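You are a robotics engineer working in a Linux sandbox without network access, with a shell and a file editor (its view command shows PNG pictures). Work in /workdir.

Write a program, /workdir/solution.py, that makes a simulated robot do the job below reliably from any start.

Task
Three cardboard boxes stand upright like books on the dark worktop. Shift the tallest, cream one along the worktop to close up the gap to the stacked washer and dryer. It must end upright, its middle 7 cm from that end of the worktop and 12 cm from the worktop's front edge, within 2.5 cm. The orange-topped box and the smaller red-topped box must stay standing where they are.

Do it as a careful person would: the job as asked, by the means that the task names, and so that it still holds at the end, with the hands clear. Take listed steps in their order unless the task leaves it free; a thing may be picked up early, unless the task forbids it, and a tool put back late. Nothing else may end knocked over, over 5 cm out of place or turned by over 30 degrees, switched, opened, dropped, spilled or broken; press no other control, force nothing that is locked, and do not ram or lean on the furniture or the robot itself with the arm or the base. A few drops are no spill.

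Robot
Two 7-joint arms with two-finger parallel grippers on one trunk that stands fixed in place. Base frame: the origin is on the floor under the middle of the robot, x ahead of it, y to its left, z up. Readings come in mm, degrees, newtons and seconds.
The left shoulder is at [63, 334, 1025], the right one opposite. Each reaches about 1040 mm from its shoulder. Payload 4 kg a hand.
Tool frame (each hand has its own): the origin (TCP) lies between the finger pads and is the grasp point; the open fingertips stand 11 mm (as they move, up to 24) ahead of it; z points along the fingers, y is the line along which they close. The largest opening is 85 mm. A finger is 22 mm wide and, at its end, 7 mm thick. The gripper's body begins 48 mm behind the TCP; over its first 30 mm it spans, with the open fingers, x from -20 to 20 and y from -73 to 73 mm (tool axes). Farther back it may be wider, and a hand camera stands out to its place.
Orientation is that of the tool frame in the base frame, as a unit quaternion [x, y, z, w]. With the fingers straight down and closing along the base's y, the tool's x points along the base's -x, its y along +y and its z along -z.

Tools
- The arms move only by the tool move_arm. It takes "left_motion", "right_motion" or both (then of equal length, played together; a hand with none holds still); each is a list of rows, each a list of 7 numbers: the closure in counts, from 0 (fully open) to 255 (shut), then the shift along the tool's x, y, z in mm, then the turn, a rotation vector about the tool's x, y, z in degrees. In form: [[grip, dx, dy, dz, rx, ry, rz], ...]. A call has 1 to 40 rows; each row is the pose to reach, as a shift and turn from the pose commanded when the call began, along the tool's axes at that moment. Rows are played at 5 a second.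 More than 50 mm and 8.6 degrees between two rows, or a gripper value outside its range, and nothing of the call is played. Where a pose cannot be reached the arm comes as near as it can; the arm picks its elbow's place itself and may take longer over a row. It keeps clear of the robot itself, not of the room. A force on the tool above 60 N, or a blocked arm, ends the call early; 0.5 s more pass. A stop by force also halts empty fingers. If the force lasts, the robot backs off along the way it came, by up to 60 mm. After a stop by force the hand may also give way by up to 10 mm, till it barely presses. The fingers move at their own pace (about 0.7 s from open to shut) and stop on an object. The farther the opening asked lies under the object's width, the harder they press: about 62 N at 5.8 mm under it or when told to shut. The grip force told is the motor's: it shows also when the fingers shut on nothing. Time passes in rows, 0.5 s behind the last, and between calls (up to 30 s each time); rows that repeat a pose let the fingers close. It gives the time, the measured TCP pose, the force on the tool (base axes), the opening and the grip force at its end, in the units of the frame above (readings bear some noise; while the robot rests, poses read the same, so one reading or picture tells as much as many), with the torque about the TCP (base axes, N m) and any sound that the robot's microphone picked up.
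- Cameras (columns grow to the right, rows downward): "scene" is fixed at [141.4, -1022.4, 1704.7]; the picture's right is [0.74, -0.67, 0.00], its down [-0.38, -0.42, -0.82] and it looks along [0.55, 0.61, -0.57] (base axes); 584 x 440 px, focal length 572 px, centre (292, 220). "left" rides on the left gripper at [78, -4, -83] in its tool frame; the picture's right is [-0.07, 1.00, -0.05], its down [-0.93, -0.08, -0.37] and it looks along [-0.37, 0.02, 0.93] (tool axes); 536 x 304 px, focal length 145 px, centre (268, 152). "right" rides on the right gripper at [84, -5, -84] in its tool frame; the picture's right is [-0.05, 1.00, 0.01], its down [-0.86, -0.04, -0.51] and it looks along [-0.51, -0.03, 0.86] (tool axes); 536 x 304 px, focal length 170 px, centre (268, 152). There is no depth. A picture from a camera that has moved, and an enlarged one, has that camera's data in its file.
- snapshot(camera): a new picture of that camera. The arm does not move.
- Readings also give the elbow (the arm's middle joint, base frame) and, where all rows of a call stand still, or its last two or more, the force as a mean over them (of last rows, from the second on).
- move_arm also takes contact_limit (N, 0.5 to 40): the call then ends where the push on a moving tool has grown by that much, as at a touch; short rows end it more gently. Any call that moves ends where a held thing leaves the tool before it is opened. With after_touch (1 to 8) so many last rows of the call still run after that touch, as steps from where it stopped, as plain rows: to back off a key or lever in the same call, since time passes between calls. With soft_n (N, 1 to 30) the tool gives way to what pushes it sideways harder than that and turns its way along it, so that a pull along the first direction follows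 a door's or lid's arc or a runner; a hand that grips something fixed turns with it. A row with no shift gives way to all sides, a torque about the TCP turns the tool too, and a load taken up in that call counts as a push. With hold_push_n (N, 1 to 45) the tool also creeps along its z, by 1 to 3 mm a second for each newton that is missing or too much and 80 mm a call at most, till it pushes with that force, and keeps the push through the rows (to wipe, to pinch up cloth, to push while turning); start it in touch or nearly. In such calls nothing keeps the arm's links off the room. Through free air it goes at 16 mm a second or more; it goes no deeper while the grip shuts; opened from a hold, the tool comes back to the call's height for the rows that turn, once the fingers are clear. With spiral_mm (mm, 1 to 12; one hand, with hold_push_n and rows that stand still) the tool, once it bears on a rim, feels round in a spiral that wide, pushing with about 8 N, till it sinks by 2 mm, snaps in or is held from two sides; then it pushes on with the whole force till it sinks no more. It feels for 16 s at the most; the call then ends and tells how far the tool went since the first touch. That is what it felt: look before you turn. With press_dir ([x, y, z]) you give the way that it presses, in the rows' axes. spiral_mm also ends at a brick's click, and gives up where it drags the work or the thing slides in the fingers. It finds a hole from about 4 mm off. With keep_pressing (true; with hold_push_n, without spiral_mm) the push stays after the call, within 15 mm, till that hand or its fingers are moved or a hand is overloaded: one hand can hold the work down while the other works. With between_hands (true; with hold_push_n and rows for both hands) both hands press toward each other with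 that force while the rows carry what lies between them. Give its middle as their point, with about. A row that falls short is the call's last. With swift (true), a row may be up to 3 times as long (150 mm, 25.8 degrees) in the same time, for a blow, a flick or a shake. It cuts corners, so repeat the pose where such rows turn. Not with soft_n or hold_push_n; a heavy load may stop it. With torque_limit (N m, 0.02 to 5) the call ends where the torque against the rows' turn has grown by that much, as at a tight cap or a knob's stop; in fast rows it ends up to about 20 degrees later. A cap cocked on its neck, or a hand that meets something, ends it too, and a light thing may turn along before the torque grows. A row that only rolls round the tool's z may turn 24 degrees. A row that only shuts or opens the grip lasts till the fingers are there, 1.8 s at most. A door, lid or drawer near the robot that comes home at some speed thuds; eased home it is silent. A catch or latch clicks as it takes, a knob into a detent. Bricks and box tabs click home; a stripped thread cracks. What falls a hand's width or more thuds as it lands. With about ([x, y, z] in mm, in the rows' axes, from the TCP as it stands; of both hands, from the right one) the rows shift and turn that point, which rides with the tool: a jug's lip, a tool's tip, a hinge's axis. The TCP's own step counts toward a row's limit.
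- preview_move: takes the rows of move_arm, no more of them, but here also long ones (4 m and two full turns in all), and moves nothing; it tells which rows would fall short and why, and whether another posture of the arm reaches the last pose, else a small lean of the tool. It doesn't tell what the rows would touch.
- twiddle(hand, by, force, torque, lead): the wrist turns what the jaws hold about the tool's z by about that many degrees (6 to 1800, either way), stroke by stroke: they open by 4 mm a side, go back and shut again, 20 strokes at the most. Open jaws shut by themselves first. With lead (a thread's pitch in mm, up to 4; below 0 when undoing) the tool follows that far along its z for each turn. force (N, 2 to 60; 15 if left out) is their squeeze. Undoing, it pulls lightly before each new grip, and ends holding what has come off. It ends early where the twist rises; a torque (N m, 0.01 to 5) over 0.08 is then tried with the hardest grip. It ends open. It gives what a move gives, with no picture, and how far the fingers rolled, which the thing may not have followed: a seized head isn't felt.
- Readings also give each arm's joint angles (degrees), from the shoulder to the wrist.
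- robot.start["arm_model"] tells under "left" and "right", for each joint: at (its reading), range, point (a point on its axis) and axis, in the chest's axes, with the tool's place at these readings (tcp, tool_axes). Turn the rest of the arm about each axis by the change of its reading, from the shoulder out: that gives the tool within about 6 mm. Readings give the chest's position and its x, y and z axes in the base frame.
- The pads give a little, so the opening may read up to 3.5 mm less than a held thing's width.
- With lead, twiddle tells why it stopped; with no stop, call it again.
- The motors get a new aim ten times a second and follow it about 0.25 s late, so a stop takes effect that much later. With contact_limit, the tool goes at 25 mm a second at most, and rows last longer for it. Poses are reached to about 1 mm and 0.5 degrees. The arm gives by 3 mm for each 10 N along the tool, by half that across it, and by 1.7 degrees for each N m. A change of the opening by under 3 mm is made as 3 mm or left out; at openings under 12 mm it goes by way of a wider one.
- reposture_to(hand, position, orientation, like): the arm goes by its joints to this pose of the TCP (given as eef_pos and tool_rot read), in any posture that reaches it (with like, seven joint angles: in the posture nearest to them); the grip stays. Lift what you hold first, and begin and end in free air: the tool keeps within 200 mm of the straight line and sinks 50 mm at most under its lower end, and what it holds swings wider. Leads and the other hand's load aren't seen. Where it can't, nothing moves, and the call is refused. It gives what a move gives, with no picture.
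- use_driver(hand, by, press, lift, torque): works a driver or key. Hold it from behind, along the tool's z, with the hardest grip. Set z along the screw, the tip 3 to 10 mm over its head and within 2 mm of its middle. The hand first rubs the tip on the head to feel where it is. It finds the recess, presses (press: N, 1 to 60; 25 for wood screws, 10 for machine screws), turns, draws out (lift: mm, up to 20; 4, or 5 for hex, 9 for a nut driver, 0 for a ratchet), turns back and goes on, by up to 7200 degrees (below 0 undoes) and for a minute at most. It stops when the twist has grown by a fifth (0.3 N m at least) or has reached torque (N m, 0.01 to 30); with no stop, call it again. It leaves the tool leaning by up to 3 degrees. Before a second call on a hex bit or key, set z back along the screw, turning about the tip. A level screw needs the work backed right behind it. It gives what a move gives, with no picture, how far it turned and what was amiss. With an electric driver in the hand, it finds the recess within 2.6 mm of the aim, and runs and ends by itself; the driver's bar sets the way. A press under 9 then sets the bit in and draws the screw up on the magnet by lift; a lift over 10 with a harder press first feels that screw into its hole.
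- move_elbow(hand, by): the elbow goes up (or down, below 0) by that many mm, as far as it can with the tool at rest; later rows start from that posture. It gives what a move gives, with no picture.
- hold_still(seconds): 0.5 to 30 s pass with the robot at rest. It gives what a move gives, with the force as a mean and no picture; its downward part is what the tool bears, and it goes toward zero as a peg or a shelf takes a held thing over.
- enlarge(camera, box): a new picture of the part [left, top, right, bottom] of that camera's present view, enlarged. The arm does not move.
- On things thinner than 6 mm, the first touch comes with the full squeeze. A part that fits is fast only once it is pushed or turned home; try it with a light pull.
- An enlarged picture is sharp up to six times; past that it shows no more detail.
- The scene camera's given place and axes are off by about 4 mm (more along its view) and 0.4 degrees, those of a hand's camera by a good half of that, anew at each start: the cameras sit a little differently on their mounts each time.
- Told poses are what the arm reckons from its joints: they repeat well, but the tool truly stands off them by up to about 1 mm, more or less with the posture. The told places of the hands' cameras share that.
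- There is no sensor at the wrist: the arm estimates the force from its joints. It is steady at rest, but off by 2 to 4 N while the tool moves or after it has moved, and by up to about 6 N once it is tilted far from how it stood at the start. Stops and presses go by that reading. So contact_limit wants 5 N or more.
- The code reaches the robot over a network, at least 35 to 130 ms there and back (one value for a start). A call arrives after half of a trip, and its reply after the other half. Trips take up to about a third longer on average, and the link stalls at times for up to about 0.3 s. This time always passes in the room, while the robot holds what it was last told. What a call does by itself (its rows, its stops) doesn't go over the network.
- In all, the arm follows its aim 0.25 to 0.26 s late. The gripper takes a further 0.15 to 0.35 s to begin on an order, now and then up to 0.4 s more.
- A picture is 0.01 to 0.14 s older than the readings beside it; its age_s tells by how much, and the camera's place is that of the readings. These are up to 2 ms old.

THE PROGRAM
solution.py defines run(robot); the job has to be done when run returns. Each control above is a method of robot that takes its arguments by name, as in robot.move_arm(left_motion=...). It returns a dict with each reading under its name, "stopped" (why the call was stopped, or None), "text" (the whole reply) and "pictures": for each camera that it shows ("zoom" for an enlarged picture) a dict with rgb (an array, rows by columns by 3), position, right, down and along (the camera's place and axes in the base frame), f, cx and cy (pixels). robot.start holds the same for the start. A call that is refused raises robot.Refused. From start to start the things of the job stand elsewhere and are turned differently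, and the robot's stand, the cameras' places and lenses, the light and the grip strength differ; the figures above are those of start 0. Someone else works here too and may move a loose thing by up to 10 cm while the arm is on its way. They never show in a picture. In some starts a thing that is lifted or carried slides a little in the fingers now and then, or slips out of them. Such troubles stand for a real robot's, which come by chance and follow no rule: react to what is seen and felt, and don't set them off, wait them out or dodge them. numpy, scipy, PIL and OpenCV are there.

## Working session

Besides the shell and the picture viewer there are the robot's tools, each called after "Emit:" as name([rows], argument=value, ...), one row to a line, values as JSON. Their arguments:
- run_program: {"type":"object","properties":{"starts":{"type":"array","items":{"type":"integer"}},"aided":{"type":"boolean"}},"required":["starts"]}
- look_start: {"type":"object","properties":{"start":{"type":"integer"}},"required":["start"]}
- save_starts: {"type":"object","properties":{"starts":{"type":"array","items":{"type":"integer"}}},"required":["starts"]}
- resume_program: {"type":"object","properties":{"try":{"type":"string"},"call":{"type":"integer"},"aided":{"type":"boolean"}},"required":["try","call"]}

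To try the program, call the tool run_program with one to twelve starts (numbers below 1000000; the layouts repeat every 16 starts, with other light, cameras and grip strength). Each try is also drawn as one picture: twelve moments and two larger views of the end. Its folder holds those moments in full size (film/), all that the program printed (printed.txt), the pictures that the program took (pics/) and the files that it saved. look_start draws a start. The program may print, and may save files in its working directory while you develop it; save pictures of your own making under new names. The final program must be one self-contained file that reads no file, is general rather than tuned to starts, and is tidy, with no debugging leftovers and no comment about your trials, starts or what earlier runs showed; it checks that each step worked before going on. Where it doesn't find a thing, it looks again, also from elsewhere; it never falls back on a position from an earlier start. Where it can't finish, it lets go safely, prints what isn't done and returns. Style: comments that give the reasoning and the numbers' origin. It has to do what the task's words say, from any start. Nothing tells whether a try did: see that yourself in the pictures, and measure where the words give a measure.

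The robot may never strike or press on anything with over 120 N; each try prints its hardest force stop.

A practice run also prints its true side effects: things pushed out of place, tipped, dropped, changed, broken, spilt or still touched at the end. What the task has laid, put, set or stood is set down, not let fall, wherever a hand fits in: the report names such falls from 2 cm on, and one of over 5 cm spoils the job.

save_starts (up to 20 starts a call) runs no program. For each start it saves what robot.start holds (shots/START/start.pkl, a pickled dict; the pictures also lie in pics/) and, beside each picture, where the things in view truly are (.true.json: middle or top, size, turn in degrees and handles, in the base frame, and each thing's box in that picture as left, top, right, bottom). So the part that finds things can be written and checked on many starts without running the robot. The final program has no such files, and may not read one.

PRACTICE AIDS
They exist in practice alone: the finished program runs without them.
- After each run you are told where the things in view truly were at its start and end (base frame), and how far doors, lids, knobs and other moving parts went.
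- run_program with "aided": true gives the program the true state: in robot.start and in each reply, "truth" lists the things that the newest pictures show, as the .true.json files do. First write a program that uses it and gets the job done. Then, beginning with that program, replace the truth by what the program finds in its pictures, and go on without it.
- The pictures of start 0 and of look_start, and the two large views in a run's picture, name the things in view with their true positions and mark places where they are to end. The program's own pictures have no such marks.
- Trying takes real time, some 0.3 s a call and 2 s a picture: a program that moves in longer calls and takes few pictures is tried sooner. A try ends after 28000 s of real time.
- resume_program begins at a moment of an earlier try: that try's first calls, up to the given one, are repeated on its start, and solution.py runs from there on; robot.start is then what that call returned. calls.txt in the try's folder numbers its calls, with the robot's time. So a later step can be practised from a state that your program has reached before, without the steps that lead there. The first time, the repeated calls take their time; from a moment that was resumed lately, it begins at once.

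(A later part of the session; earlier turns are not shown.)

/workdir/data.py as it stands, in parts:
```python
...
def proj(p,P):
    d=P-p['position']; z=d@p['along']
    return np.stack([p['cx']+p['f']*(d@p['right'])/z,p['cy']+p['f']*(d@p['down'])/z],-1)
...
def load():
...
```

```bash
cd /workdir; cat > see.py <<'E'
import heapq
from dataclasses import dataclass, replace

import cv2
import numpy as np
from scipy.ndimage import gaussian_filter1d
from scipy.optimize import least_squares
from scipy.spatial.transform import Rotation

UP = np.array([0.0, 0.0, 1.0])

# Width, thickness and height of the boxes; each box's own scale is measured.
NOMINAL_SIZE = {
    "cream": np.array([100.0, 45.0, 200.0]),
    "orange": np.array([100.0, 50.0, 150.0]),
    "red": np.array([80.0, 40.0, 130.0]),
}
USUAL_WORKTOP_HEIGHT = 905.0  # a kitchen's standard; it only seeds the search
SLAB_THICKNESS = 30.0


def heading(yaw):
    """Level unit vector(s) at yaw degrees from the x axis."""
    a = np.radians(yaw)
    return np.stack([np.cos(a), np.sin(a), np.zeros_like(a)], -1)


def half_turn(angle):
    """The angle within +-90 degrees: a box is the same after half a turn."""
    return (angle + 90.0) % 180.0 - 90.0


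# ---------------------------------------------------------------- the things

@dataclass(frozen=True)
class Worktop:
    """The worktop's frame: origin at its front corner next to the washer.

    'depth' runs in from the front edge, 'along' runs toward the washer, so it
    is negative all over the worktop.
    """
    corner: np.ndarray
    yaw: float

    def point(self, depth, along, height=0.0):
        depth, along, height = (np.asarray(v, float)[..., None] for v in (depth, along, height))
        return self.corner + depth * heading(self.yaw) + along * heading(self.yaw + 90) + height * UP

    def place(self, point):
        offset = point - self.corner
        return offset @ heading(self.yaw), offset @ heading(self.yaw + 90)

    def pose(self, box):
        """A box as (depth, along, turn)."""
        return np.array([*self.place(box.foot), half_turn(box.yaw - self.yaw)])


@dataclass(frozen=True)
class Box:
    """An upright box: the middle of its foot, the heading of its width, its scale."""
    kind: str
    foot: np.ndarray
    yaw: float
    scale: float

    @property
    def size(self):
        return NOMINAL_SIZE[self.kind] * self.scale

    def hides(self, eye, points):
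        """Which points lie behind this box (grown by 3 mm), as seen from eye."""
        axes = np.stack([heading(self.yaw), heading(self.yaw + 90), UP], 1)
        start = (eye - self.foot - UP * self.size[2] / 2) @ axes
        ray = (points - eye) @ axes + 1e-9
        half = self.size / 2 + 3.0
        a, b = (-half - start) / ray, (half - start) / ray
        enter, leave = np.minimum(a, b).max(-1), np.maximum(a, b).min(-1)
        return (enter < leave) & (enter < 1) & (leave > 0)


# A unit box: corners 0-3 at the foot and 4-7 at the top; faces 0-3 are the
# sides, 4 the top and 5 the foot. Each edge is listed with the faces it parts.
CORNERS = np.array([[x, y, z] for z in (0, 1) for x, y in ((-.5, -.5), (.5, -.5), (.5, .5), (-.5, .5))])
FACE_NORMALS = np.array([[0, -1, 0], [1, 0, 0], [0, 1, 0], [-1, 0, 0], [0, 0, 1], [0, 0, -1]], float)
FACE_CORNER = [0, 1, 2, 3, 4, 0]
EDGES = np.array([[i + 4, (i + 1) % 4 + 4, i, 4] for i in range(4)]
                 + [[i, i + 4, i, (i - 1) % 4] for i in range(4)]
                 + [[i, (i + 1) % 4, i, 5] for i in range(4)])


# ------------------------------------------------------------------ pictures

class View:
    """One picture with its camera; gripper is (TCP, tool axes, opening) if that shows in it."""

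    def __init__(self, picture, gripper=None):
        self.rgb = cv2.GaussianBlur(np.asarray(picture["rgb"], np.float32), (0, 0), 0.6)
        # Steps in the logarithm are alike in light and shade; the offset tames the grain.
        self.log = np.log(self.rgb + 20.0)
        self.eye = np.asarray(picture["position"], float)
        self.axes = np.stack([picture["right"], picture["down"], picture["along"]], 1)
        self.f = picture["f"]
        self.centre = np.array([picture["cx"], picture["cy"]]) - 0.5
        self.clear = np.zeros(self.rgb.shape[:2], np.float32)
        self.clear[2:-2, 2:-2] = 1
        if gripper is not None:
            self._mask_gripper(*gripper)

    def _mask_gripper(self, tcp, axes, opening):
        """Blank the fingers, their linkages and the body, each the hull of (+-x, y, z) points."""
        inner = opening / 2
        tip = 13 + 13 * np.sqrt(max(0.0, 1 - opening / 85))  # fingertips advance as they shut
        finger = [(13, y, z) for y in (inner - 1, inner + 11) for z in (tip, tip - 42)]
        linkage = [(21, inner - 4, tip - 42), (16, inner + 28, tip - 42), (21, 77, -62), (21, 0, -70)]
        body = [(25, 0, -46), (25, 45, -46), (39, 0, -66), (39, 45, -66)]
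        for part in (finger, linkage, body):
            for side in (-1, 1):
                points = np.array([(s * x, side * y, z) for x, y, z in part for s in (-1, 1)])
                hull = cv2.convexHull(self.project(tcp + points @ axes.T).round().astype(np.int32))
                cv2.fillConvexPoly(self.clear, hull, 0)

    def depth(self, points):
        return np.maximum((points - self.eye) @ self.axes[:, 2], 1.0)

    def project(self, points):
        return self.centre + self.f * ((points - self.eye) @ self.axes[:, :2]) / self.depth(points)[..., None]

    @staticmethod
    def sample(image, pixels):
        """Bilinear samples at any array of pixels (folded, as remap takes only 32767 rows)."""
        flat = pixels.reshape(-1, 2).astype(np.float32)
        folded = np.pad(flat, ((0, 1024 - len(flat) % 1024), (0, 0))).reshape(-1, 1024, 2)
        values = cv2.remap(image, folded, None, cv2.INTER_LINEAR, borderMode=cv2.BORDER_REPLICATE)
        return values.reshape((-1,) + image.shape[2:])[:len(flat)].reshape(pixels.shape[:-1] + image.shape[2:])

    def shows(self, points, boxes=()):
        """Which points are in the picture and behind neither the gripper nor one of the boxes."""
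        seen = self.sample(self.clear, self.project(points)) > 0.99
        for box in boxes:
            seen &= ~box.hides(self.eye, points)
        return seen

    def grey(self, points):
        return self.sample(self.rgb, self.project(points)).mean(-1)


# ------------------------------------------------------- finding the worktop

def brightness_profile(views, grid, boxes):
    """Median grey along each row of a grid of points; NaN where little of the row is seen."""
    grey = np.concatenate([np.where(v.shows(grid, boxes), v.grey(grid), np.nan) for v in views], 1)
    seen = np.isfinite(grey).sum(1) >= 0.3 * grid.shape[1]
    profile = np.full(len(grid), np.nan)
    profile[seen] = np.nanmedian(grey[seen], 1)
    return profile


def rim_of_dark(profile, inside):
    """Where a profile (1 mm steps) leaves the dark top for good: (index, contrast, sharpness).

    The rim is the steepest rise that has 'inside' mm of nothing but dark before it.
    """
    known = np.flatnonzero(np.isfinite(profile))
    if len(known) < inside + 30:
        return 0, 0.0, 0.0
    filled = np.interp(np.arange(len(profile)), known, profile[known])
    slope = gaussian_filter1d(filled, 1.5, order=1)
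    steps = np.arange(known[0] + inside, known[-1] - 25)
    contrast = np.array([np.log(np.median(filled[i + 4:i + 25]) / filled[i - inside:i - 6].max())
                         for i in steps])
    near = steps[np.argmax(contrast)]
    rim = near - 6 + int(np.argmax(slope[near - 6:near + 16]))
    return rim, contrast.max(), slope[rim]


def measure_worktop(views, guess, depth_span, along_span, yaw_span, boxes=()):
    """Correct a guess of the worktop's frame, within the spans, by its front edge and its end."""
    depths = np.arange(depth_span + 60, -depth_span - 25, -1.0)
    stretch = np.arange(-along_span - 20, -along_span - 720, -8.0)
    trials = []
    for yaw in guess.yaw + np.linspace(-yaw_span, yaw_span, 25):
        trial = Worktop(guess.corner, yaw)
        rim, contrast, sharpness = rim_of_dark(
            brightness_profile(views, trial.point(depths[:, None], stretch), boxes), 60)
        trials.append((sharpness, contrast, Worktop(trial.point(depths[rim], 0), yaw)))
    _, front_contrast, front = max(trials, key=lambda t: t[0] * (t[1] > 0.15))

    alongs = np.arange(-along_span - 60, along_span + 25, 1.0)
    rim, end_contrast, _ = rim_of_dark(
        brightness_profile(views[-1:], front.point(np.arange(20, 220, 4.0), alongs[:, None]), boxes), 60)
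    if min(front_contrast, end_contrast) < 0.15:
        return None
    return Worktop(front.point(0, alongs[rim]), front.yaw)


# --------------------------------------------------------- finding the boxes

def top_colour_mask(view, kind, worktop):
    """Pixels that may belong to that box's top: its hue, and much lighter than the worktop."""
    strip = worktop.point(np.arange(10, 250, 10.0)[:, None], np.arange(-10, -950, -10.0))
    greys = view.grey(strip)[view.shows(strip)]
    dark = np.percentile(greys if greys.size > 50 else view.rgb, 35)
    r, g, b = np.moveaxis(view.rgb, -1, 0)
    value = view.rgb.max(-1) + 1
    saturation = 1 - view.rgb.min(-1) / value
    if kind == "cream":
        return ((saturation < 0.45) & (value > 1.9 * dark)).astype(np.float32)
    hue = (g - b) / np.maximum(r - b, 1)  # 0 is red, 1 yellow; the tops lie near 0.1 and 0.5
    low, high = (0.3, 0.8) if kind == "orange" else (-0.3, 0.3)
    return ((saturation > 0.4) & (value > 1.3 * dark) & (r > b) & (hue > low) & (hue < high)).astype(np.float32)


def outline(view, feet, yaws, sizes, count):
    """Points on the 12 edges of many boxes, their normals in the picture and the edges' weights.

    An edge of the silhouette weighs 1, a hidden one 0, and one between two
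    seen faces little, as those may be of one shade.
    """
    axes = np.stack([heading(yaws), heading(yaws + 90), np.broadcast_to(UP, feet.shape)], 1)
    corners = feet[:, None] + (CORNERS * sizes[:, None]) @ axes
    facing = ((FACE_NORMALS @ axes) * (view.eye - corners[:, FACE_CORNER])).sum(-1) > 0
    weight = np.array([0, 1, 0.3])[facing[:, EDGES[:, 2]].astype(int) + facing[:, EDGES[:, 3]]]
    start, end = corners[:, EDGES[:, 0]], corners[:, EDGES[:, 1]]
    run = view.project(end) - view.project(start)
    normal = run[..., ::-1] * [1, -1] / (np.linalg.norm(run, axis=-1, keepdims=True) + 1e-6)
    share = np.linspace(0.12, 0.88, count)[:, None]
    points = start[:, :, None] + share * (end - start)[:, :, None]
    return points, np.broadcast_to(normal[:, :, None], points.shape[:-1] + (2,)), weight[..., None]


def edge_support(views, feet, yaws, sizes, slack, others=()):
    """For many boxes: the share of their outline that has a colour step within slack mm of it,
    and how many edges' worth of outline is in sight."""
    found, sought = np.zeros(len(feet)), np.zeros(len(feet))
    for view in views:
        points, normal, weight = outline(view, feet, yaws, sizes, 5)
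        pixels = view.project(points)
        reach = normal * np.clip(slack * view.f / view.depth(points), 1.5, 12)[..., None]
        step = np.abs(view.sample(view.log, pixels + reach) - view.sample(view.log, pixels - reach)).max(-1)
        weight = weight * view.shows(points, others) / 5
        # The worktop's mottling gives steps under 0.1, a box against it well over 0.4.
        found += (weight * np.clip((step - 0.07) / 0.3, 0, 1)).sum((1, 2))
        sought += weight.sum((1, 2))
    return found / np.maximum(sought, 1e-6), sought


def box_support(views, box, others=()):
    share, edges = edge_support(views, box.foot[None], np.array([box.yaw]), box.size[None], 2.0, others)
    return share[0], edges[0]


def match_edges(view, box, reach, others):
    """Pair points of the box's outline with the nearest strong colour step within reach mm.

    Gives the points in the unit box, their normals, the matched pixels and weights.
    """
    points, normal, weight = outline(view, box.foot[None], np.array([box.yaw]), box.size[None], 8)
    weight = weight * view.shows(points, others)
    points, normal, weight = points[weight > 0], normal[weight > 0], weight[weight > 0]
    span = np.linspace(-1, 1, 41)
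    offsets = np.clip(reach * view.f / view.depth(points), 1.5, 20)[:, None] * span
    pixels = view.project(points)[:, None] + offsets[..., None] * normal[:, None]
    across = normal[:, None] * 0.8
    step = np.linalg.norm(view.sample(view.rgb, pixels + across) - view.sample(view.rgb, pixels - across), axis=-1)
    step *= view.sample(view.clear, pixels) > 0.99
    best = np.argmax(step * (1 - 0.4 * span ** 2), 1)
    each = np.arange(len(points))
    weight = weight * np.clip((step[each, best] - 10) / 40, 0, 1) * (np.abs(span[best]) < 1)
    axes = np.stack([heading(box.yaw), heading(box.yaw + 90), UP], 1)
    return (points - box.foot) @ axes / box.size, normal, pixels[each, best], np.sqrt(weight)


def fit_box(views, box, others=(), free_height=False):
    """Pull a box onto the edges in the pictures. Its foot's height and its scale need several views."""
    def changed(p):
        lift, growth = p[3:] if free_height else (0, 0)
        return Box(box.kind, box.foot + [p[0], p[1], lift], box.yaw + p[2], box.scale + growth / 100)

    def misfit(p):
        trial = changed(p)
        axes = np.stack([heading(trial.yaw), heading(trial.yaw + 90), UP])
        gaps = [weight * ((view.project(trial.foot + unit * trial.size @ axes) - pixels) * normal).sum(-1)
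                for view, (unit, normal, pixels, weight) in zip(views, matches)]
        return np.concatenate(gaps + [0.05 * p])  # what the pictures don't show stays as it is

    for reach in (9, 7, 5, 4, 3):
        matches = [match_edges(view, box, reach, others) for view in views]
        box = changed(least_squares(misfit, np.zeros(5 if free_height else 3), loss="soft_l1",
                                    f_scale=0.5, max_nfev=10).x)
    return box


def find_box(views, kind, worktop, known=None, others=()):
    """Search the whole strip before the oven for a box; None if nothing fits well.

    Places whose top would have the right colour are ranked by their outline,
    and the best few are fitted. A known box lends its height and scale, so that
    one view is enough. The strip ends short of the mirror images in the oven's door.
    """
    floor = worktop.corner[2] if known is None else known.foot[2]
    sizings = [(known.scale, 0.0)] if known else [(0.96 + 0.02 * k, 6.0 * k) for k in range(-2, 3)]
    grid = worktop.point(np.arange(-20, 290, 4.0)[:, None], np.arange(0, -1120, -4.0)).reshape(-1, 3)
    masks = [top_colour_mask(view, kind, worktop) for view in views]

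    def coloured(points):
        """Share of the seen points (last axis but one) that have the top's colour."""
        seen = [view.shows(points, others) for view in views]
        hits = sum((s * view.sample(mask, view.project(points))).sum(-1)
                   for view, mask, s in zip(views, masks, seen))
        return hits / np.maximum(sum(s.sum(-1) for s in seen), 0.6 * points.shape[-2])

    spots = np.array([[x, y] for x in (-0.36, 0, 0.36) for y in (-0.2, 0.2)])
    trials = []
    for scale, lift in sizings:
        size = NOMINAL_SIZE[kind] * scale
        grid[:, 2] = floor + lift
        feet = grid[coloured((grid + UP * size[2])[:, None]) > 0.6]
        for yaw in np.arange(-90, 90, 7.5):
            offsets = spots * size[:2] @ np.stack([heading(yaw), heading(yaw + 90)]) + UP * size[2]
            share = coloured(feet[:, None] + offsets)
            trials += [(*foot, yaw, scale, s) for foot, s in zip(feet[share > 0.7], share[share > 0.7])]
    if not trials:
        return None

    def merit(share, edges):
        return share * edges / (edges + 1)  # a few edges fit by chance more easily than many

    trials = np.array(trials)
    rank = np.concatenate([
        part[:, 5] * merit(*edge_support(views, part[:, :3], part[:, 3],
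                                         NOMINAL_SIZE[kind] * part[:, 4:5], 5.0, others))
        for part in np.array_split(trials, len(trials) // 4000 + 1)])
    fits = []
    while len(fits) < 4 and rank.max() > 0.3:
        best = trials[np.argmax(rank)]
        rank[(np.linalg.norm(trials[:, :2] - best[:2], axis=1) < 14)
             & (np.abs(half_turn(trials[:, 3] - best[3])) < 20)] = 0
        box = fit_box(views, Box(kind, best[:3], best[3], best[4]), others, free_height=known is None)
        if 0.85 < box.scale < 1.1:
            fits.append((merit(*box_support(views, box, others)), box))
    score, box = max(fits, key=lambda fit: fit[0], default=(0, None))
    global LAST; LAST=(len(trials),[round(float(f[0]),2) for f in fits])
    return box if score > 0.55 else None
E
cat > t3.py <<'E'
from data import *
import see,time,sys
from see import *
np.set_printoptions(precision=1,suppress=True)
def mk(v):
    r=v['r']; return View(v['pic'],(np.array(r['right_eef_pos']),Rotation.from_quat(r['right_tool_rot']).as_matrix(),r['right_gripper_width']))
def err(b,t):
    if b is None: return None
    return np.r_[b.foot[:2]-t['centre'][:2],half_turn(b.yaw-t['yaw']),b.foot[2]-t['foot_top_z'][0],b.foot[2]+b.size[2]-t['foot_top_z'][1]]
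if __name__=='__main__':
  for o in load():
    V={k:mk(v) for k,v in o['d'].items() if 'pic' in v}
    S=[V['v1'],V['v2'],V['v3']]; t0=time.time()
    W=measure_worktop(S,Worktop(np.array([680,190,905.]),0),140,160,12)
    TW=Worktop(o['corner'],o['yaw'])
    print(o['s'],'rough',W and np.r_[TW.place(W.corner),W.yaw-TW.yaw],round(time.time()-t0,1))
    B=[]
    for k in ('cream','orange','red'):
        t0=time.time(); b=find_box(S,k,W or TW,others=B); print('   ',k,err(b,o['boxes'][k]),see.LAST,round(time.time()-t0,1))
        if b: B.append(b)
E
python3 t3.py
```

```text
0 rough [-19.5  20.3  -0.1] 0.3
    cream [ 0.2 -2.7 -0.1  1.8  1.9] (346944, [0.85, 0.85, 0.85, 0.68]) 12.2
    orange [ 0.8 -2.5  0.2  1.1  2.1] (17961, [0.94, 0.94, 0.94, 0.94]) 1.2
    red [ 0.3 -1.8 -0.5  2.2  2.1] (7316, [0.93, 0.93, 0.93, 0.93]) 0.9
1 rough [-19.7  26.9  -0. ] 0.3
    cream [-0.5  2.2 -0.   2.5  1.9] (342690, [0.88, 0.88, 0.58, 0.61]) 11.4
    orange [-0.6  1.4  0.1  5.5  4.7] (21342, [0.9, 0.9, 0.9, 0.9]) 1.4
    red [-2.7  3.6 -0.8  2.8  2.4] (17314, [0.92, 0.92, 0.91, 0.91]) 1.6
2 rough [-29.4  21.5   0.3] 0.3
    cream [-1.9  1.   0.3  1.5  0. ] (472088, [0.87, 0.87, 0.55, 0.87]) 16.1
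    orange [-3.2  0.5  0.5  2.5  0.5] (23154, [0.95, 0.95, 0.95, 0.95]) 1.6
    red [-0.4  1.3  1.5 -0.5 -1.5] (3459, [0.87, 0.86, 0.88, 0.86]) 0.6
3 rough [-19.8  28.3   0.4] 0.3
    cream [ 1.7 -2.2  0.3  0.   0.5] (413785, [0.87, 0.87, 0.48, 0.63]) 14.7
    orange [ 2.5 -0.2 -0.1 -1.7 -0.9] (34533, [0.94, 0.94, 0.94, 0.94]) 2.2
    red [ 1.4 -3.4 -1.6  1.   1. ] (19423, [0.93, 0.93, 0.93, 0.93]) 1.8
4 rough [-16.3  32.   -0.4] 0.3
    cream [ 1.5  3.8 -0.2 -0.1 -0.5] (435388, [0.87, 0.87, 0.87, 0.87]) 15.1
    orange [ 1.7  4.   0.4 -0.  -0.2] (19416, [0.95, 0.95, 0.7, 0.95]) 1.4
    red [ 1.7  4.  -0.6 -1.6 -2.8] (19179, [0.91, 0.91, 0.91, 0.91]) 1.8
5 rough [-27.1  -2.1   0.3] 0.3
    cream [ 0.3  0.8 -1.8 -0.6  0.6] (360862, [0.93, 0.93, 0.92, 0.93]) 13.3
    orange [ 2.2  1.1  0.2 -0.8 -0.6] (5950, [0.91, 0.91, 0.91, 0.86]) 0.7
    red [ 0.8  0.4 -0.3 -1.8 -1.2] (6466, [0.94, 0.94, 0.94, 0.94]) 0.9
6 rough [-23.2  22.4   0.3] 0.3
    cream [ 3.   1.1  1.1 -3.7 -1.7] (471706, [0.86, 0.86, 0.86, 0.86]) 17.5
    orange [ 3.   0.6  0.9 -3.2 -1.3] (24748, [0.93, 0.93, 0.93, 0.93]) 1.8
    red [ 3.9  0.4  1.1 -5.  -4.9] (3249, [0.92, 0.92, 0.91, 0.93]) 0.7
7 rough [-20.8  14.3  -0.2] 0.3
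    cream [ 5.4 -0.   0.8 -5.  -3.8] (223327, [0.83, 0.83, 0.83, 0.82]) 8.7
    orange [ 4.5  0.1  1.1 -4.6 -4.2] (17751, [0.89, 0.89, 0.89, 0.58]) 1.4
    red [ 5.2 -0.1  1.4 -5.  -4.3] (2348, [0.93, 0.93, 0.92, 0.93]) 0.6
8 rough [-28.1  21.8   0.1] 0.3
    cream [ 2.5 -3.3 -0.5  0.4 -0.2] (522067, [0.89, 0.89, 0.62, 0.89]) 18.3
    orange [ 2.2 -2.9  0.1  0.2  0.1] (16018, [0.91, 0.91, 0.91, 0.58]) 1.2
    red [ 2.6 -5.  -0.3 -0.2 -0.8] (24596, [0.91, 0.91, 0.91, 0.91]) 2.1
9 rough [-21.6  20.9   0.2] 0.3
    cream [ 4.4  0.3  0.4 -1.3 -0.2] (425153, [0.87, 0.87, 0.87, 0.87]) 13.7
    orange [2.7 0.2 0.2 0.9 0.6] (31486, [0.89, 0.89, 0.89, 0.89]) 1.8
    red [ 4.8  0.1 -0.1 -1.3 -1.3] (12549, [0.91, 0.91, 0.91, 0.91]) 1.2
10 rough [-32.5 171.8   0.6] 0.3
    cream [-1.4 -1.6 -0.1  1.5  0.7] (336460, [0.82, 0.44, 0.59, 0.8]) 10.9
    orange [-0.9 -1.6  0.1 -0.9 -1.8] (34580, [0.94, 0.94, 0.94, 0.94]) 2.1
    red [-2.7 -1.4 -0.3  3.8  1.8] (6785, [0.94, 0.94, 0.94, 0.65]) 0.8
11 rough [-36.1  19.2   0.6] 0.3
    cream [-0.2  1.2  0.8  0.5  0.4] (496721, [0.9, 0.9, 0.9, 0.9]) 18.4
    orange [-2.7  1.5  0.6  2.2  2.1] (26242, [0.89, 0.89, 0.89, 0.61]) 2.2
    red [ 0.8  2.8  1.4 -0.6 -0.5] (14304, [0.92, 0.92, 0.92, 0.92]) 1.7
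13 rough [-25.   -4.9   0.5] 0.3
    cream [-0.8 -1.   0.8  0.8  0.4] (516078, [0.84, 0.84, 0.84, 0.55]) 17.2
    orange [ 0.1 -1.   0.4  1.2  0.8] (17695, [0.91, 0.69, 0.91, 0.92]) 1.2
    red [-0.7 -0.5  0.4  4.3  3. ] (18978, [0.92, 0.92, 0.92, 0.92]) 1.7
```

```bash
cd /workdir; cat > t4.py <<'E'
from t3 import *
import matplotlib; matplotlib.use('Agg'); import matplotlib.pyplot as plt
fig,ax=plt.subplots(2,2,figsize=(12,7))
for o in load():
    V={k:mk(v) for k,v in o['d'].items() if 'pic' in v}; W=Worktop(o['corner'],o['yaw'])
    B=[Box(k,np.r_[t['centre'][:2],t['foot_top_z'][0]],t['yaw'],t['size'][2]/NOMINAL_SIZE[k][2]) for k,t in o['boxes'].items()]
    al=np.arange(-200,250.); de=np.arange(-200,150.)
    for j,k in enumerate(('v3','over')):
        ax[0,j].plot(al,brightness_profile([V[k]],W.point(np.arange(20,220,4.),al[:,None]),B),lw=.7)
        ax[1,j].plot(de,brightness_profile([V[k]],W.point(de[:,None],np.arange(-50,-750,-8.)),B),lw=.7)
plt.tight_layout();plt.savefig('pics/b.png',dpi=80)
E
python3 t4.py
```

```text
Traceback (most recent call last):
  File "/workdir/t4.py", line 2, in <module>
    import matplotlib; matplotlib.use('Agg'); import matplotlib.pyplot as plt
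    ^^^^^^^^^^^^^^^^^
ModuleNotFoundError: No module named 'matplotlib'
```

```bash
cd /workdir; cat > t4.py <<'E'
from t3 import *
im=np.full((540,1000,3),255,np.uint8)
def plot(x0,y0,p,c):
    pts=np.array([(x0+i,y0+265-v) for i,v in enumerate(p) if np.isfinite(v)],np.int32); cv2.polylines(im,[pts],False,c,1,cv2.LINE_AA)
for o in load():
    V={k:mk(v) for k,v in o['d'].items() if 'pic' in v}; W=Worktop(o['corner'],o['yaw'])
    B=[Box(k,np.r_[t['centre'][:2],t['foot_top_z'][0]],t['yaw'],t['size'][2]/NOMINAL_SIZE[k][2]) for k,t in o['boxes'].items()]
    al=np.arange(-200,250.); de=np.arange(-200,150.); c=tuple(int(v) for v in np.random.randint(0,220,3))
    for j,k in enumerate(('v3','over')):
        plot(500*j,0,brightness_profile([V[k]],W.point(np.arange(20,220,4.),al[:,None]),B),c)
        plot(500*j,270,brightness_profile([V[k]],W.point(de[:,None],np.arange(-50,-750,-8.)),B),c)
im[::3,200]=0; im[::3,700]=0; im[265]=0; im[535]=0
cv2.imwrite('pics/b.png',im)
E
python3 t4.py
```

```text
(no output)
```

View /workdir/pics/b.png

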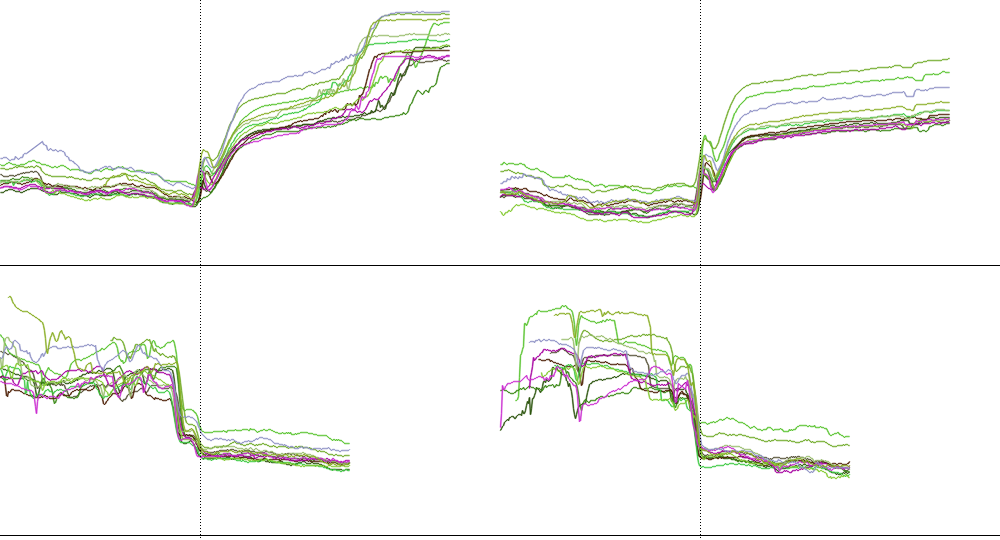

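```bash
cd /workdir; python3 - <<'E'
s=open('see.py').read()
a=s.index('def brightness_profile'); b=s.index('# --------------------------------------------------------- finding the boxes')
s=s[:a]+'''def find_rim(views, grid, boxes):
    """Where the dark top ends in a grid of points whose rows step outward by 1 mm.

    Gives the row and the sharpness of the step there, which is 0 if there is no rim.
    """
    grey = np.concatenate([np.where(v.shows(grid, boxes), v.grey(grid), np.nan) for v in views], 1)
    rows = np.flatnonzero(np.isfinite(grey).sum(1) >= 0.3 * grid.shape[1])
    if len(rows) < 0.7 * len(grid):
        return 0, 0.0
    # A low percentile of each row overlooks the light things that stand on the top.
    profile = np.interp(np.arange(len(grid)), rows, np.nanpercentile(grey[rows], 35, axis=1))
    # The top's shading stays within a third; what lies beyond it is about twice as light.
    light = profile > 1.5 * np.percentile(profile, 10)
    parting = int(np.argmax(np.cumsum(np.where(light, -1, 1))))
    if not 30 < parting < len(grid) - 15 or light[parting:parting + 40].mean() < 0.6:
        return 0, 0.0
    # The dryer's side is shaded over its first 4 cm, so the rim itself may come that much sooner.
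    slope = gaussian_filter1d(profile, 1.5, order=1)
    first = max(parting - 45, 0)
    rim = first + int(np.argmax(slope[first:parting + 10]))
    return rim, slope[rim]


def measure_worktop(views, guess, span, yaw_span, boxes=()):
    """Correct a guess of the worktop's frame, by up to the spans; None if a rim isn't seen.

    The front edge is the line with the sharpest step. The end is square to it
    and is taken from the last view, the nearest to it.
    """
    outward = np.arange(-span - 60, span + 60, 1.0)
    stretch = np.arange(-span - 20, -span - 720, -8.0)
    trials = [Worktop(guess.corner, guess.yaw + turn) for turn in np.linspace(-yaw_span, yaw_span, 25)]
    rims = [find_rim(views, trial.point(-outward[:, None], stretch), boxes) for trial in trials]
    best = np.argmax([sharpness for _, sharpness in rims])
    edge, edge_sharpness = rims[best]
    front = Worktop(trials[best].point(-outward[edge], 0), trials[best].yaw)
    end, end_sharpness = find_rim(views[-1:], front.point(np.arange(30, 230, 4.0), outward[:, None]), boxes)
    if min(edge_sharpness, end_sharpness) <= 0:
        return None
    return Worktop(front.point(0, outward[end]), front.yaw)


'''+s[b:]
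a=s.index('def find_box')
s=s[:a]+'''def merit(share, edges):
    """Support of an outline, discounted where little of it is seen: a few edges may fit by chance."""
    return share * edges / (edges + 1)


def find_box(views, kind, worktop, others=(), known=None):
    """Search the strip before the oven for a box; None if nothing fits well.

    Places where a top of the right colour would stand out are ranked by their
    outline, and the best few are fitted. The strip ends short of the mirror
    images in the oven's door. A known box lends its height and scale, so that
    one view is enough, and is sought only as far as someone may have moved it.
    """
    grid = worktop.point(np.arange(-20, 290, 4.0)[:, None], np.arange(0, -1120, -4.0)).reshape(-1, 3)
    if known is None:
        sizings = [(0.96 + 0.02 * k, worktop.corner[2] + 6.0 * k) for k in range(-2, 3)]
    else:
        sizings = [(known.scale, known.foot[2])]
        grid = grid[np.linalg.norm((grid - known.foot)[:, :2], axis=1) < 130]
    masks = [top_colour_mask(view, kind, worktop) for view in views]

    def coloured(points):
        """Share of each set of points that is seen in the top's colour."""
        seen = [view.shows(points, others) for view in views]
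        hits = sum((s * view.sample(mask, view.project(points))).sum(-1)
                   for view, mask, s in zip(views, masks, seen))
        return hits / np.maximum(sum(s.sum(-1) for s in seen), 0.6 * points.shape[-2])

    inside = np.array([[x, y, 1] for x in (-0.36, 0, 0.36) for y in (-0.2, 0.2)])
    around = 65 * heading(np.arange(0, 360, 45.0))  # just outside any of the tops
    trials = []
    for scale, height in sizings:
        size = NOMINAL_SIZE[kind] * scale
        grid[:, 2] = height
        feet = grid[coloured(grid[:, None] + UP * size[2]) > 0.6]
        feet = feet[coloured(feet[:, None] + UP * size[2] + around) < 0.65]
        for yaw in np.arange(-90, 90, 7.5):
            share = coloured(feet[:, None] + inside * size @ np.stack([heading(yaw), heading(yaw + 90), UP]))
            trials += [(*foot, yaw, scale, s) for foot, s in zip(feet[share > 0.7], share[share > 0.7])]
    if not trials:
        return None

    trials = np.array(trials)
    rank = np.concatenate([
        part[:, 5] * merit(*edge_support(views, part[:, :3], part[:, 3],
                                         NOMINAL_SIZE[kind] * part[:, 4:5], 5.0, others))
        for part in np.array_split(trials, len(trials) // 4000 + 1)])
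    fits = []
    for _ in range(4):
        if rank.max() < 0.3:
            break
        best = trials[np.argmax(rank)]
        rank[(np.linalg.norm(trials[:, :2] - best[:2], axis=1) < 14)
             & (np.abs(half_turn(trials[:, 3] - best[3])) < 20)] = 0
        box = fit_box(views, Box(kind, best[:3], best[3], best[4]), others, free_height=known is None)
        if 0.85 < box.scale < 1.1:
            fits.append((merit(*box_support(views, box, others)), box))
    score, box = max(fits, key=lambda fit: fit[0], default=(0, None))
    global LAST; LAST=(len(trials),[round(float(f[0]),2) for f in fits]) #DBG
    return box if score > GOOD_FIT else None


def follow_box(view, box, worktop, others):
    """Where a known box is in a new view: as it was if that is out of sight, None if it is gone."""
    stayed = fit_box([view], box, others)
    share, edges = box_support([view], stayed, others)
    found = find_box([view], box.kind, worktop, others, known=box)
    global LASTF; LASTF=(round(float(share),2),round(float(edges),1)) #DBG
    if found is not None and box_support([view], found, others)[0] > share + 0.05:
        return found
    if edges < 1.5:
        return found or box
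    if share < 0.65:
        return None
    return stayed if edges > 3.5 else box
'''
s=s.replace('SLAB_THICKNESS = 30.0\n','GOOD_FIT = 0.65\n').replace('import heapq\n','').replace('from scipy.spatial','from scipy.sparse import csr_matrix\nfrom scipy.sparse.csgraph import dijkstra\nfrom scipy.spatial')
open('see.py','w').write(s)
E
cat > t5.py <<'E'
from t3 import *
rng=np.random.default_rng(0)
for o in load():
    V={k:mk(v) for k,v in o['d'].items() if 'pic' in v}
    S=[V['v1'],V['v2'],V['v3']]; t0=time.time()
    W=measure_worktop(S,Worktop(np.array([680,190,905.]),0),140,12)
    TW=Worktop(o['corner'],o['yaw']); B={}; sc=[]
    for k in ('orange','red','cream'):
        B[k]=find_box(S,k,W,list(B.values())); sc.append(max(see.LAST[1]))
    z=np.mean([b.foot[2] for b in B.values()])
    W2=measure_worktop([V['over']],Worktop(np.r_[W.point(15,0)[:2],z],W.yaw),30,3,B.values())
    print(o['s'],'rough',np.r_[TW.place(W.corner),W.yaw-TW.yaw],'fine',np.r_[TW.place(W2.corner),W2.yaw-TW.yaw],sc,see.LAST[0],round(time.time()-t0,1))
    for vk in ('pre200','pre80','at'):
        line=[]
        for k in B:
            oth=[b for b in B.values() if b.kind!=k]
            b=follow_box(V[vk],B[k],W2,oth); f=see.LASTF
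            e=lambda b:'lost' if b is None else '%.0f'%np.linalg.norm(err(b,o['boxes'][k])[:2])
            ms=[]
            for d in (15,30,60,100):
                ms.append(e(follow_box(V[vk],replace(B[k],foot=B[k].foot+d*heading(rng.uniform(0,360)),yaw=B[k].yaw+rng.uniform(-10,10)),W2,oth)))
            line.append(f"{k[0]} {e(b)} {f[0]}/{f[1]} [{' '.join(ms)}]")
        print('    ',vk,' | '.join(line))
E
python3 t5.py
```

```text
0 rough [-18.6  -5.7  -0.1] fine [-3.6 -3.7  0.1] [0.94, 0.93, 0.87] 67672 8.8
     pre200 o 4 0.98/6.9 [4 4 4 4] | r 2 0.97/5.0 [2 2 2 2] | c 3 0.95/6.3 [3 3 3 3]
     pre80 o 2 1.0/1.6 [16 lost 62 102] | r 2 1.0/2.4 [2 2 2 2] | c 3 0.97/6.3 [3 3 3 3]
     at o 2 1.0/0.4 [15 32 62 98] | r 2 0.0/0.0 [14 28 58 99] | c 3 1.0/3.0 [3 3 3 3]
1 rough [-19.7  27.9  -0. ] fine [-3.8 -0.1 -0.3] [0.91, 0.88, 0.88] 80000 10.6
     pre200 o 1 0.96/6.9 [1 1 1 1] | r 3 0.99/6.9 [3 3 3 3] | c 1 0.95/6.3 [1 1 1 1]
     pre80 o 3 0.93/6.9 [3 3 3 3] | r 5 1.0/6.3 [5 5 5 5] | c 1 0.95/6.3 [1 1 1 1]
     at o 3 0.91/6.0 [3 3 3 3] | r 6 0.99/6.3 [6 6 6 6] | c 2 1.0/3.0 [2 2 2 2]Traceback (most recent call last):
  File "/workdir/t5.py", line 9, in <module>
    B[k]=find_box(S,k,W,list(B.values())); sc.append(max(see.LAST[1]))
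         ~~~~~~~~^^^^^^^^^^^^^^^^^^^^^^^^
  File "/workdir/see.py", line 323, in find_box
    feet = grid[coloured(grid[:, None] + UP * size[2]) > 0.6]
                ~~~~~~~~^^^^^^^^^^^^^^^^^^^^^^^^^^^^^^
  File "/workdir/see.py", line 312, in coloured
    seen = [view.shows(points, others) for view in views]
            ~~~~~~~~~~^^^^^^^^^^^^^^^^
  File "/workdir/see.py", line 141, in shows
    seen &= ~box.hides(self.eye, points)
             ^^^^^^^^^
AttributeError: 'NoneType' object has no attribute 'hides'
```

```bash
cd /workdir; sed -i "s/for k in ('orange','red','cream')/for k in ('cream','orange','red')/" t5.py; python3 t5.py | tail -44
```

```text
2 rough [-29.3  -3.5   0.3] fine [-8.3 -1.4  0.3] [0.87, 0.95, 0.88] 3626 6.4
     pre200 c 2 0.95/6.3 [2 2 2 2] | o 3 1.0/5.9 [3 3 3 3] | r 1 1.0/4.6 [1 1 1 1]
     pre80 c 2 0.96/6.3 [2 2 2 2] | o 3 0.65/2.2 [16 lost lost lost] | r 2 1.0/3.6 [2 2 2 2]
     at c 2 0.96/3.0 [1 1 1 1] | o 3 0.02/0.2 [17 31 63 lost] | r 2 1.0/3.4 [14 1 1 1]
3 rough [-20.8  34.3   0.4] fine [-5.6 -1.6  0.4] [0.87, 0.94, 0.93] 19410 8.8
     pre200 c 2 0.95/6.3 [2 2 2 2] | o 0 1.0/6.9 [0 0 0 0] | r 2 0.98/6.9 [2 2 2 2]
     pre80 c 3 0.95/6.3 [3 3 3 3] | o 2 1.0/5.0 [lost lost lost 97] | r 3 0.98/6.3 [4 4 4 4]
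     at c 3 1.0/3.0 [12 4 4 4] | o 3 1.0/1.2 [lost lost lost lost] | r 2 0.97/6.9 [2 2 2 2]
4 rough [-17.4   8.   -0.4] fine [-3.5  3.9 -0.6] [0.87, 0.95, 0.91] 19234 7.1
     pre200 c 4 0.95/6.3 [4 4 4 4] | o 3 0.98/5.1 [5 3 3 3] | r 4 0.93/6.9 [4 4 4 4]
     pre80 c 3 0.96/6.3 [3 3 3 3] | o 4 0.96/2.6 [12 3 3 3] | r 3 0.92/3.7 [3 lost lost lost]
     at c 4 1.0/3.0 [3 3 3 3] | o 4 0.0/0.0 [11 34 61 lost] | r 4 0.97/2.1 [12 lost 56 lost]
5 rough [-28.1  -1.1   0.3] fine [-4.1 -1.  -0.2] [0.93, 0.91, 0.94] 6431 6.5
     pre200 c 2 0.95/6.3 [2 2 2 2] | o 3 0.99/5.6 [3 3 3 3] | r 3 1.0/6.9 [3 3 3 3]
     pre80 c 1 0.96/6.3 [1 1 1 1] | o 3 0.97/3.4 [13 3 3 3] | r 3 0.95/6.9 [4 3 3 3]
     at c 1 1.0/3.0 [1 1 1 1] | o 3 0.97/1.7 [15 28 57 lost] | r 4 0.95/6.9 [4 4 4 4]
6 rough [-23.1  -2.6   0.3] fine [-6.1 -0.5  0.3] [0.86, 0.93, 0.92] 3299 6.6
     pre200 c 2 0.95/6.3 [2 2 2 2] | o 3 0.99/6.9 [3 3 3 3] | r 3 0.97/6.9 [3 3 3 3]
     pre80 c 1 0.97/6.3 [1 1 1 1] | o 1 0.97/6.9 [2 1 1 1] | r 4 0.95/3.0 [lost lost 61 99]
     at c 3 1.0/3.0 [0 0 0 0] | o 2 0.97/5.9 [2 2 2 2] | r 4 0.0/0.0 [11 27 lost lost]
7 rough [-41.5  14.2   1.8] fine [-22.3 -12.1   4.8] [0.83, 0.89, 0.93] 2232 5.0
     pre200 c 4 0.95/6.3 [4 4 4 4] | o 4 0.98/4.7 [4 4 4 4] | r 4 1.0/6.9 [4 4 4 4]
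     pre80 c 4 0.96/6.3 [4 4 4 4] | o 5 1.0/0.9 [11 32 lost 95] | r 3 0.99/6.9 [3 3 3 3]
     at c 5 1.0/3.0 [1 1 1 1] | o 5 0.0/0.0 [12 33 63 96] | r 4 0.9/5.8 [4 4 4 4]
8 rough [-29.   -7.2   0.1] fine [-2.  -2.2 -0.1] [0.89, 0.91, 0.91] 24566 7.3
     pre200 c 3 0.95/6.3 [3 3 3 3] | o 2 0.95/6.9 [2 2 2 2] | r 4 0.97/6.3 [4 4 4 4]
     pre80 c 4 0.96/6.3 [4 4 4 4] | o 2 0.98/4.9 [2 2 2 2] | r 5 0.99/6.3 [5 5 5 5]
     at c 4 1.0/3.0 [4 4 4 4] | o 4 0.75/1.8 [lost 27 58 lost] | r 5 0.99/6.9 [5 5 5 5]
9 rough [-23.6  -3.1   0.2] fine [-24.5  -4.7   2.4] [0.87, 0.89, 0.91] 12593 8.1
     pre200 c 4 0.95/6.3 [4 4 4 4] | o 3 1.0/6.3 [3 3 3 3] | r 6 0.97/6.9 [6 6 6 6]
     pre80 c 4 0.95/6.3 [4 4 4 4] | o 4 0.83/4.8 [lost lost 4 lost] | r 5 0.98/6.9 [5 5 5 5]
     at c 4 1.0/3.0 [3 3 3 3] | o 3 0.77/2.0 [12 lost 57 lost] | r 4 0.97/6.9 [4 4 4 4]
10 rough [-30.6  -7.2   0.6] fine [-2.5  0.7 -1.1] [0.82, 0.94, 0.94] 7634 7.5
     pre200 c 2 0.95/6.3 [2 2 2 2] | o 1 0.98/6.9 [1 1 1 1] | r 3 0.99/6.9 [3 3 3 3]
     pre80 c 2 0.91/6.3 [2 2 2 2] | o 1 0.92/6.9 [1 1 1 1] | r 3 1.0/5.6 [3 3 3 3]
     at c 2 1.0/3.0 [2 2 2 2] | o 1 0.92/6.9 [1 1 1 1] | r 3 1.0/4.1 [3 3 3 3]
11 rough [-71.8  11.1   3.6] fine [-64.7 -16.    6.6] [0.9, 0.89, 0.92] 14318 6.3
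     pre200 c 1 0.96/6.3 [1 1 1 1] | o 2 0.99/6.9 [2 2 2 2] | r 3 0.98/6.9 [3 3 3 3]
     pre80 c 1 0.96/6.3 [1 1 1 1] | o 1 1.0/5.5 [1 1 1 1] | r 3 1.0/6.3 [2 2 2 2]
     at c 1 0.99/3.0 [0 0 0 0] | o 2 0.99/4.5 [2 2 2 2] | r 1 0.93/6.9 [1 1 1 1]
13 rough [-25.   -4.9   0.5] fine [-41.8  -9.8   3.5] [0.84, 0.92, 0.92] 18978 7.7
     pre200 c 1 0.91/6.3 [1 1 1 1] | o 2 0.99/6.9 [2 2 2 2] | r 2 0.96/6.9 [2 2 2 2]
     pre80 c 1 0.86/6.3 [1 1 1 1] | o 1 1.0/6.9 [2 2 2 2] | r 1 0.98/6.9 [1 1 1 1]
     at c 1 0.98/3.0 [15 1 1 1] | o 1 1.0/5.8 [1 1 1 1] | r 1 0.99/3.2 [15 30 1 1]
```

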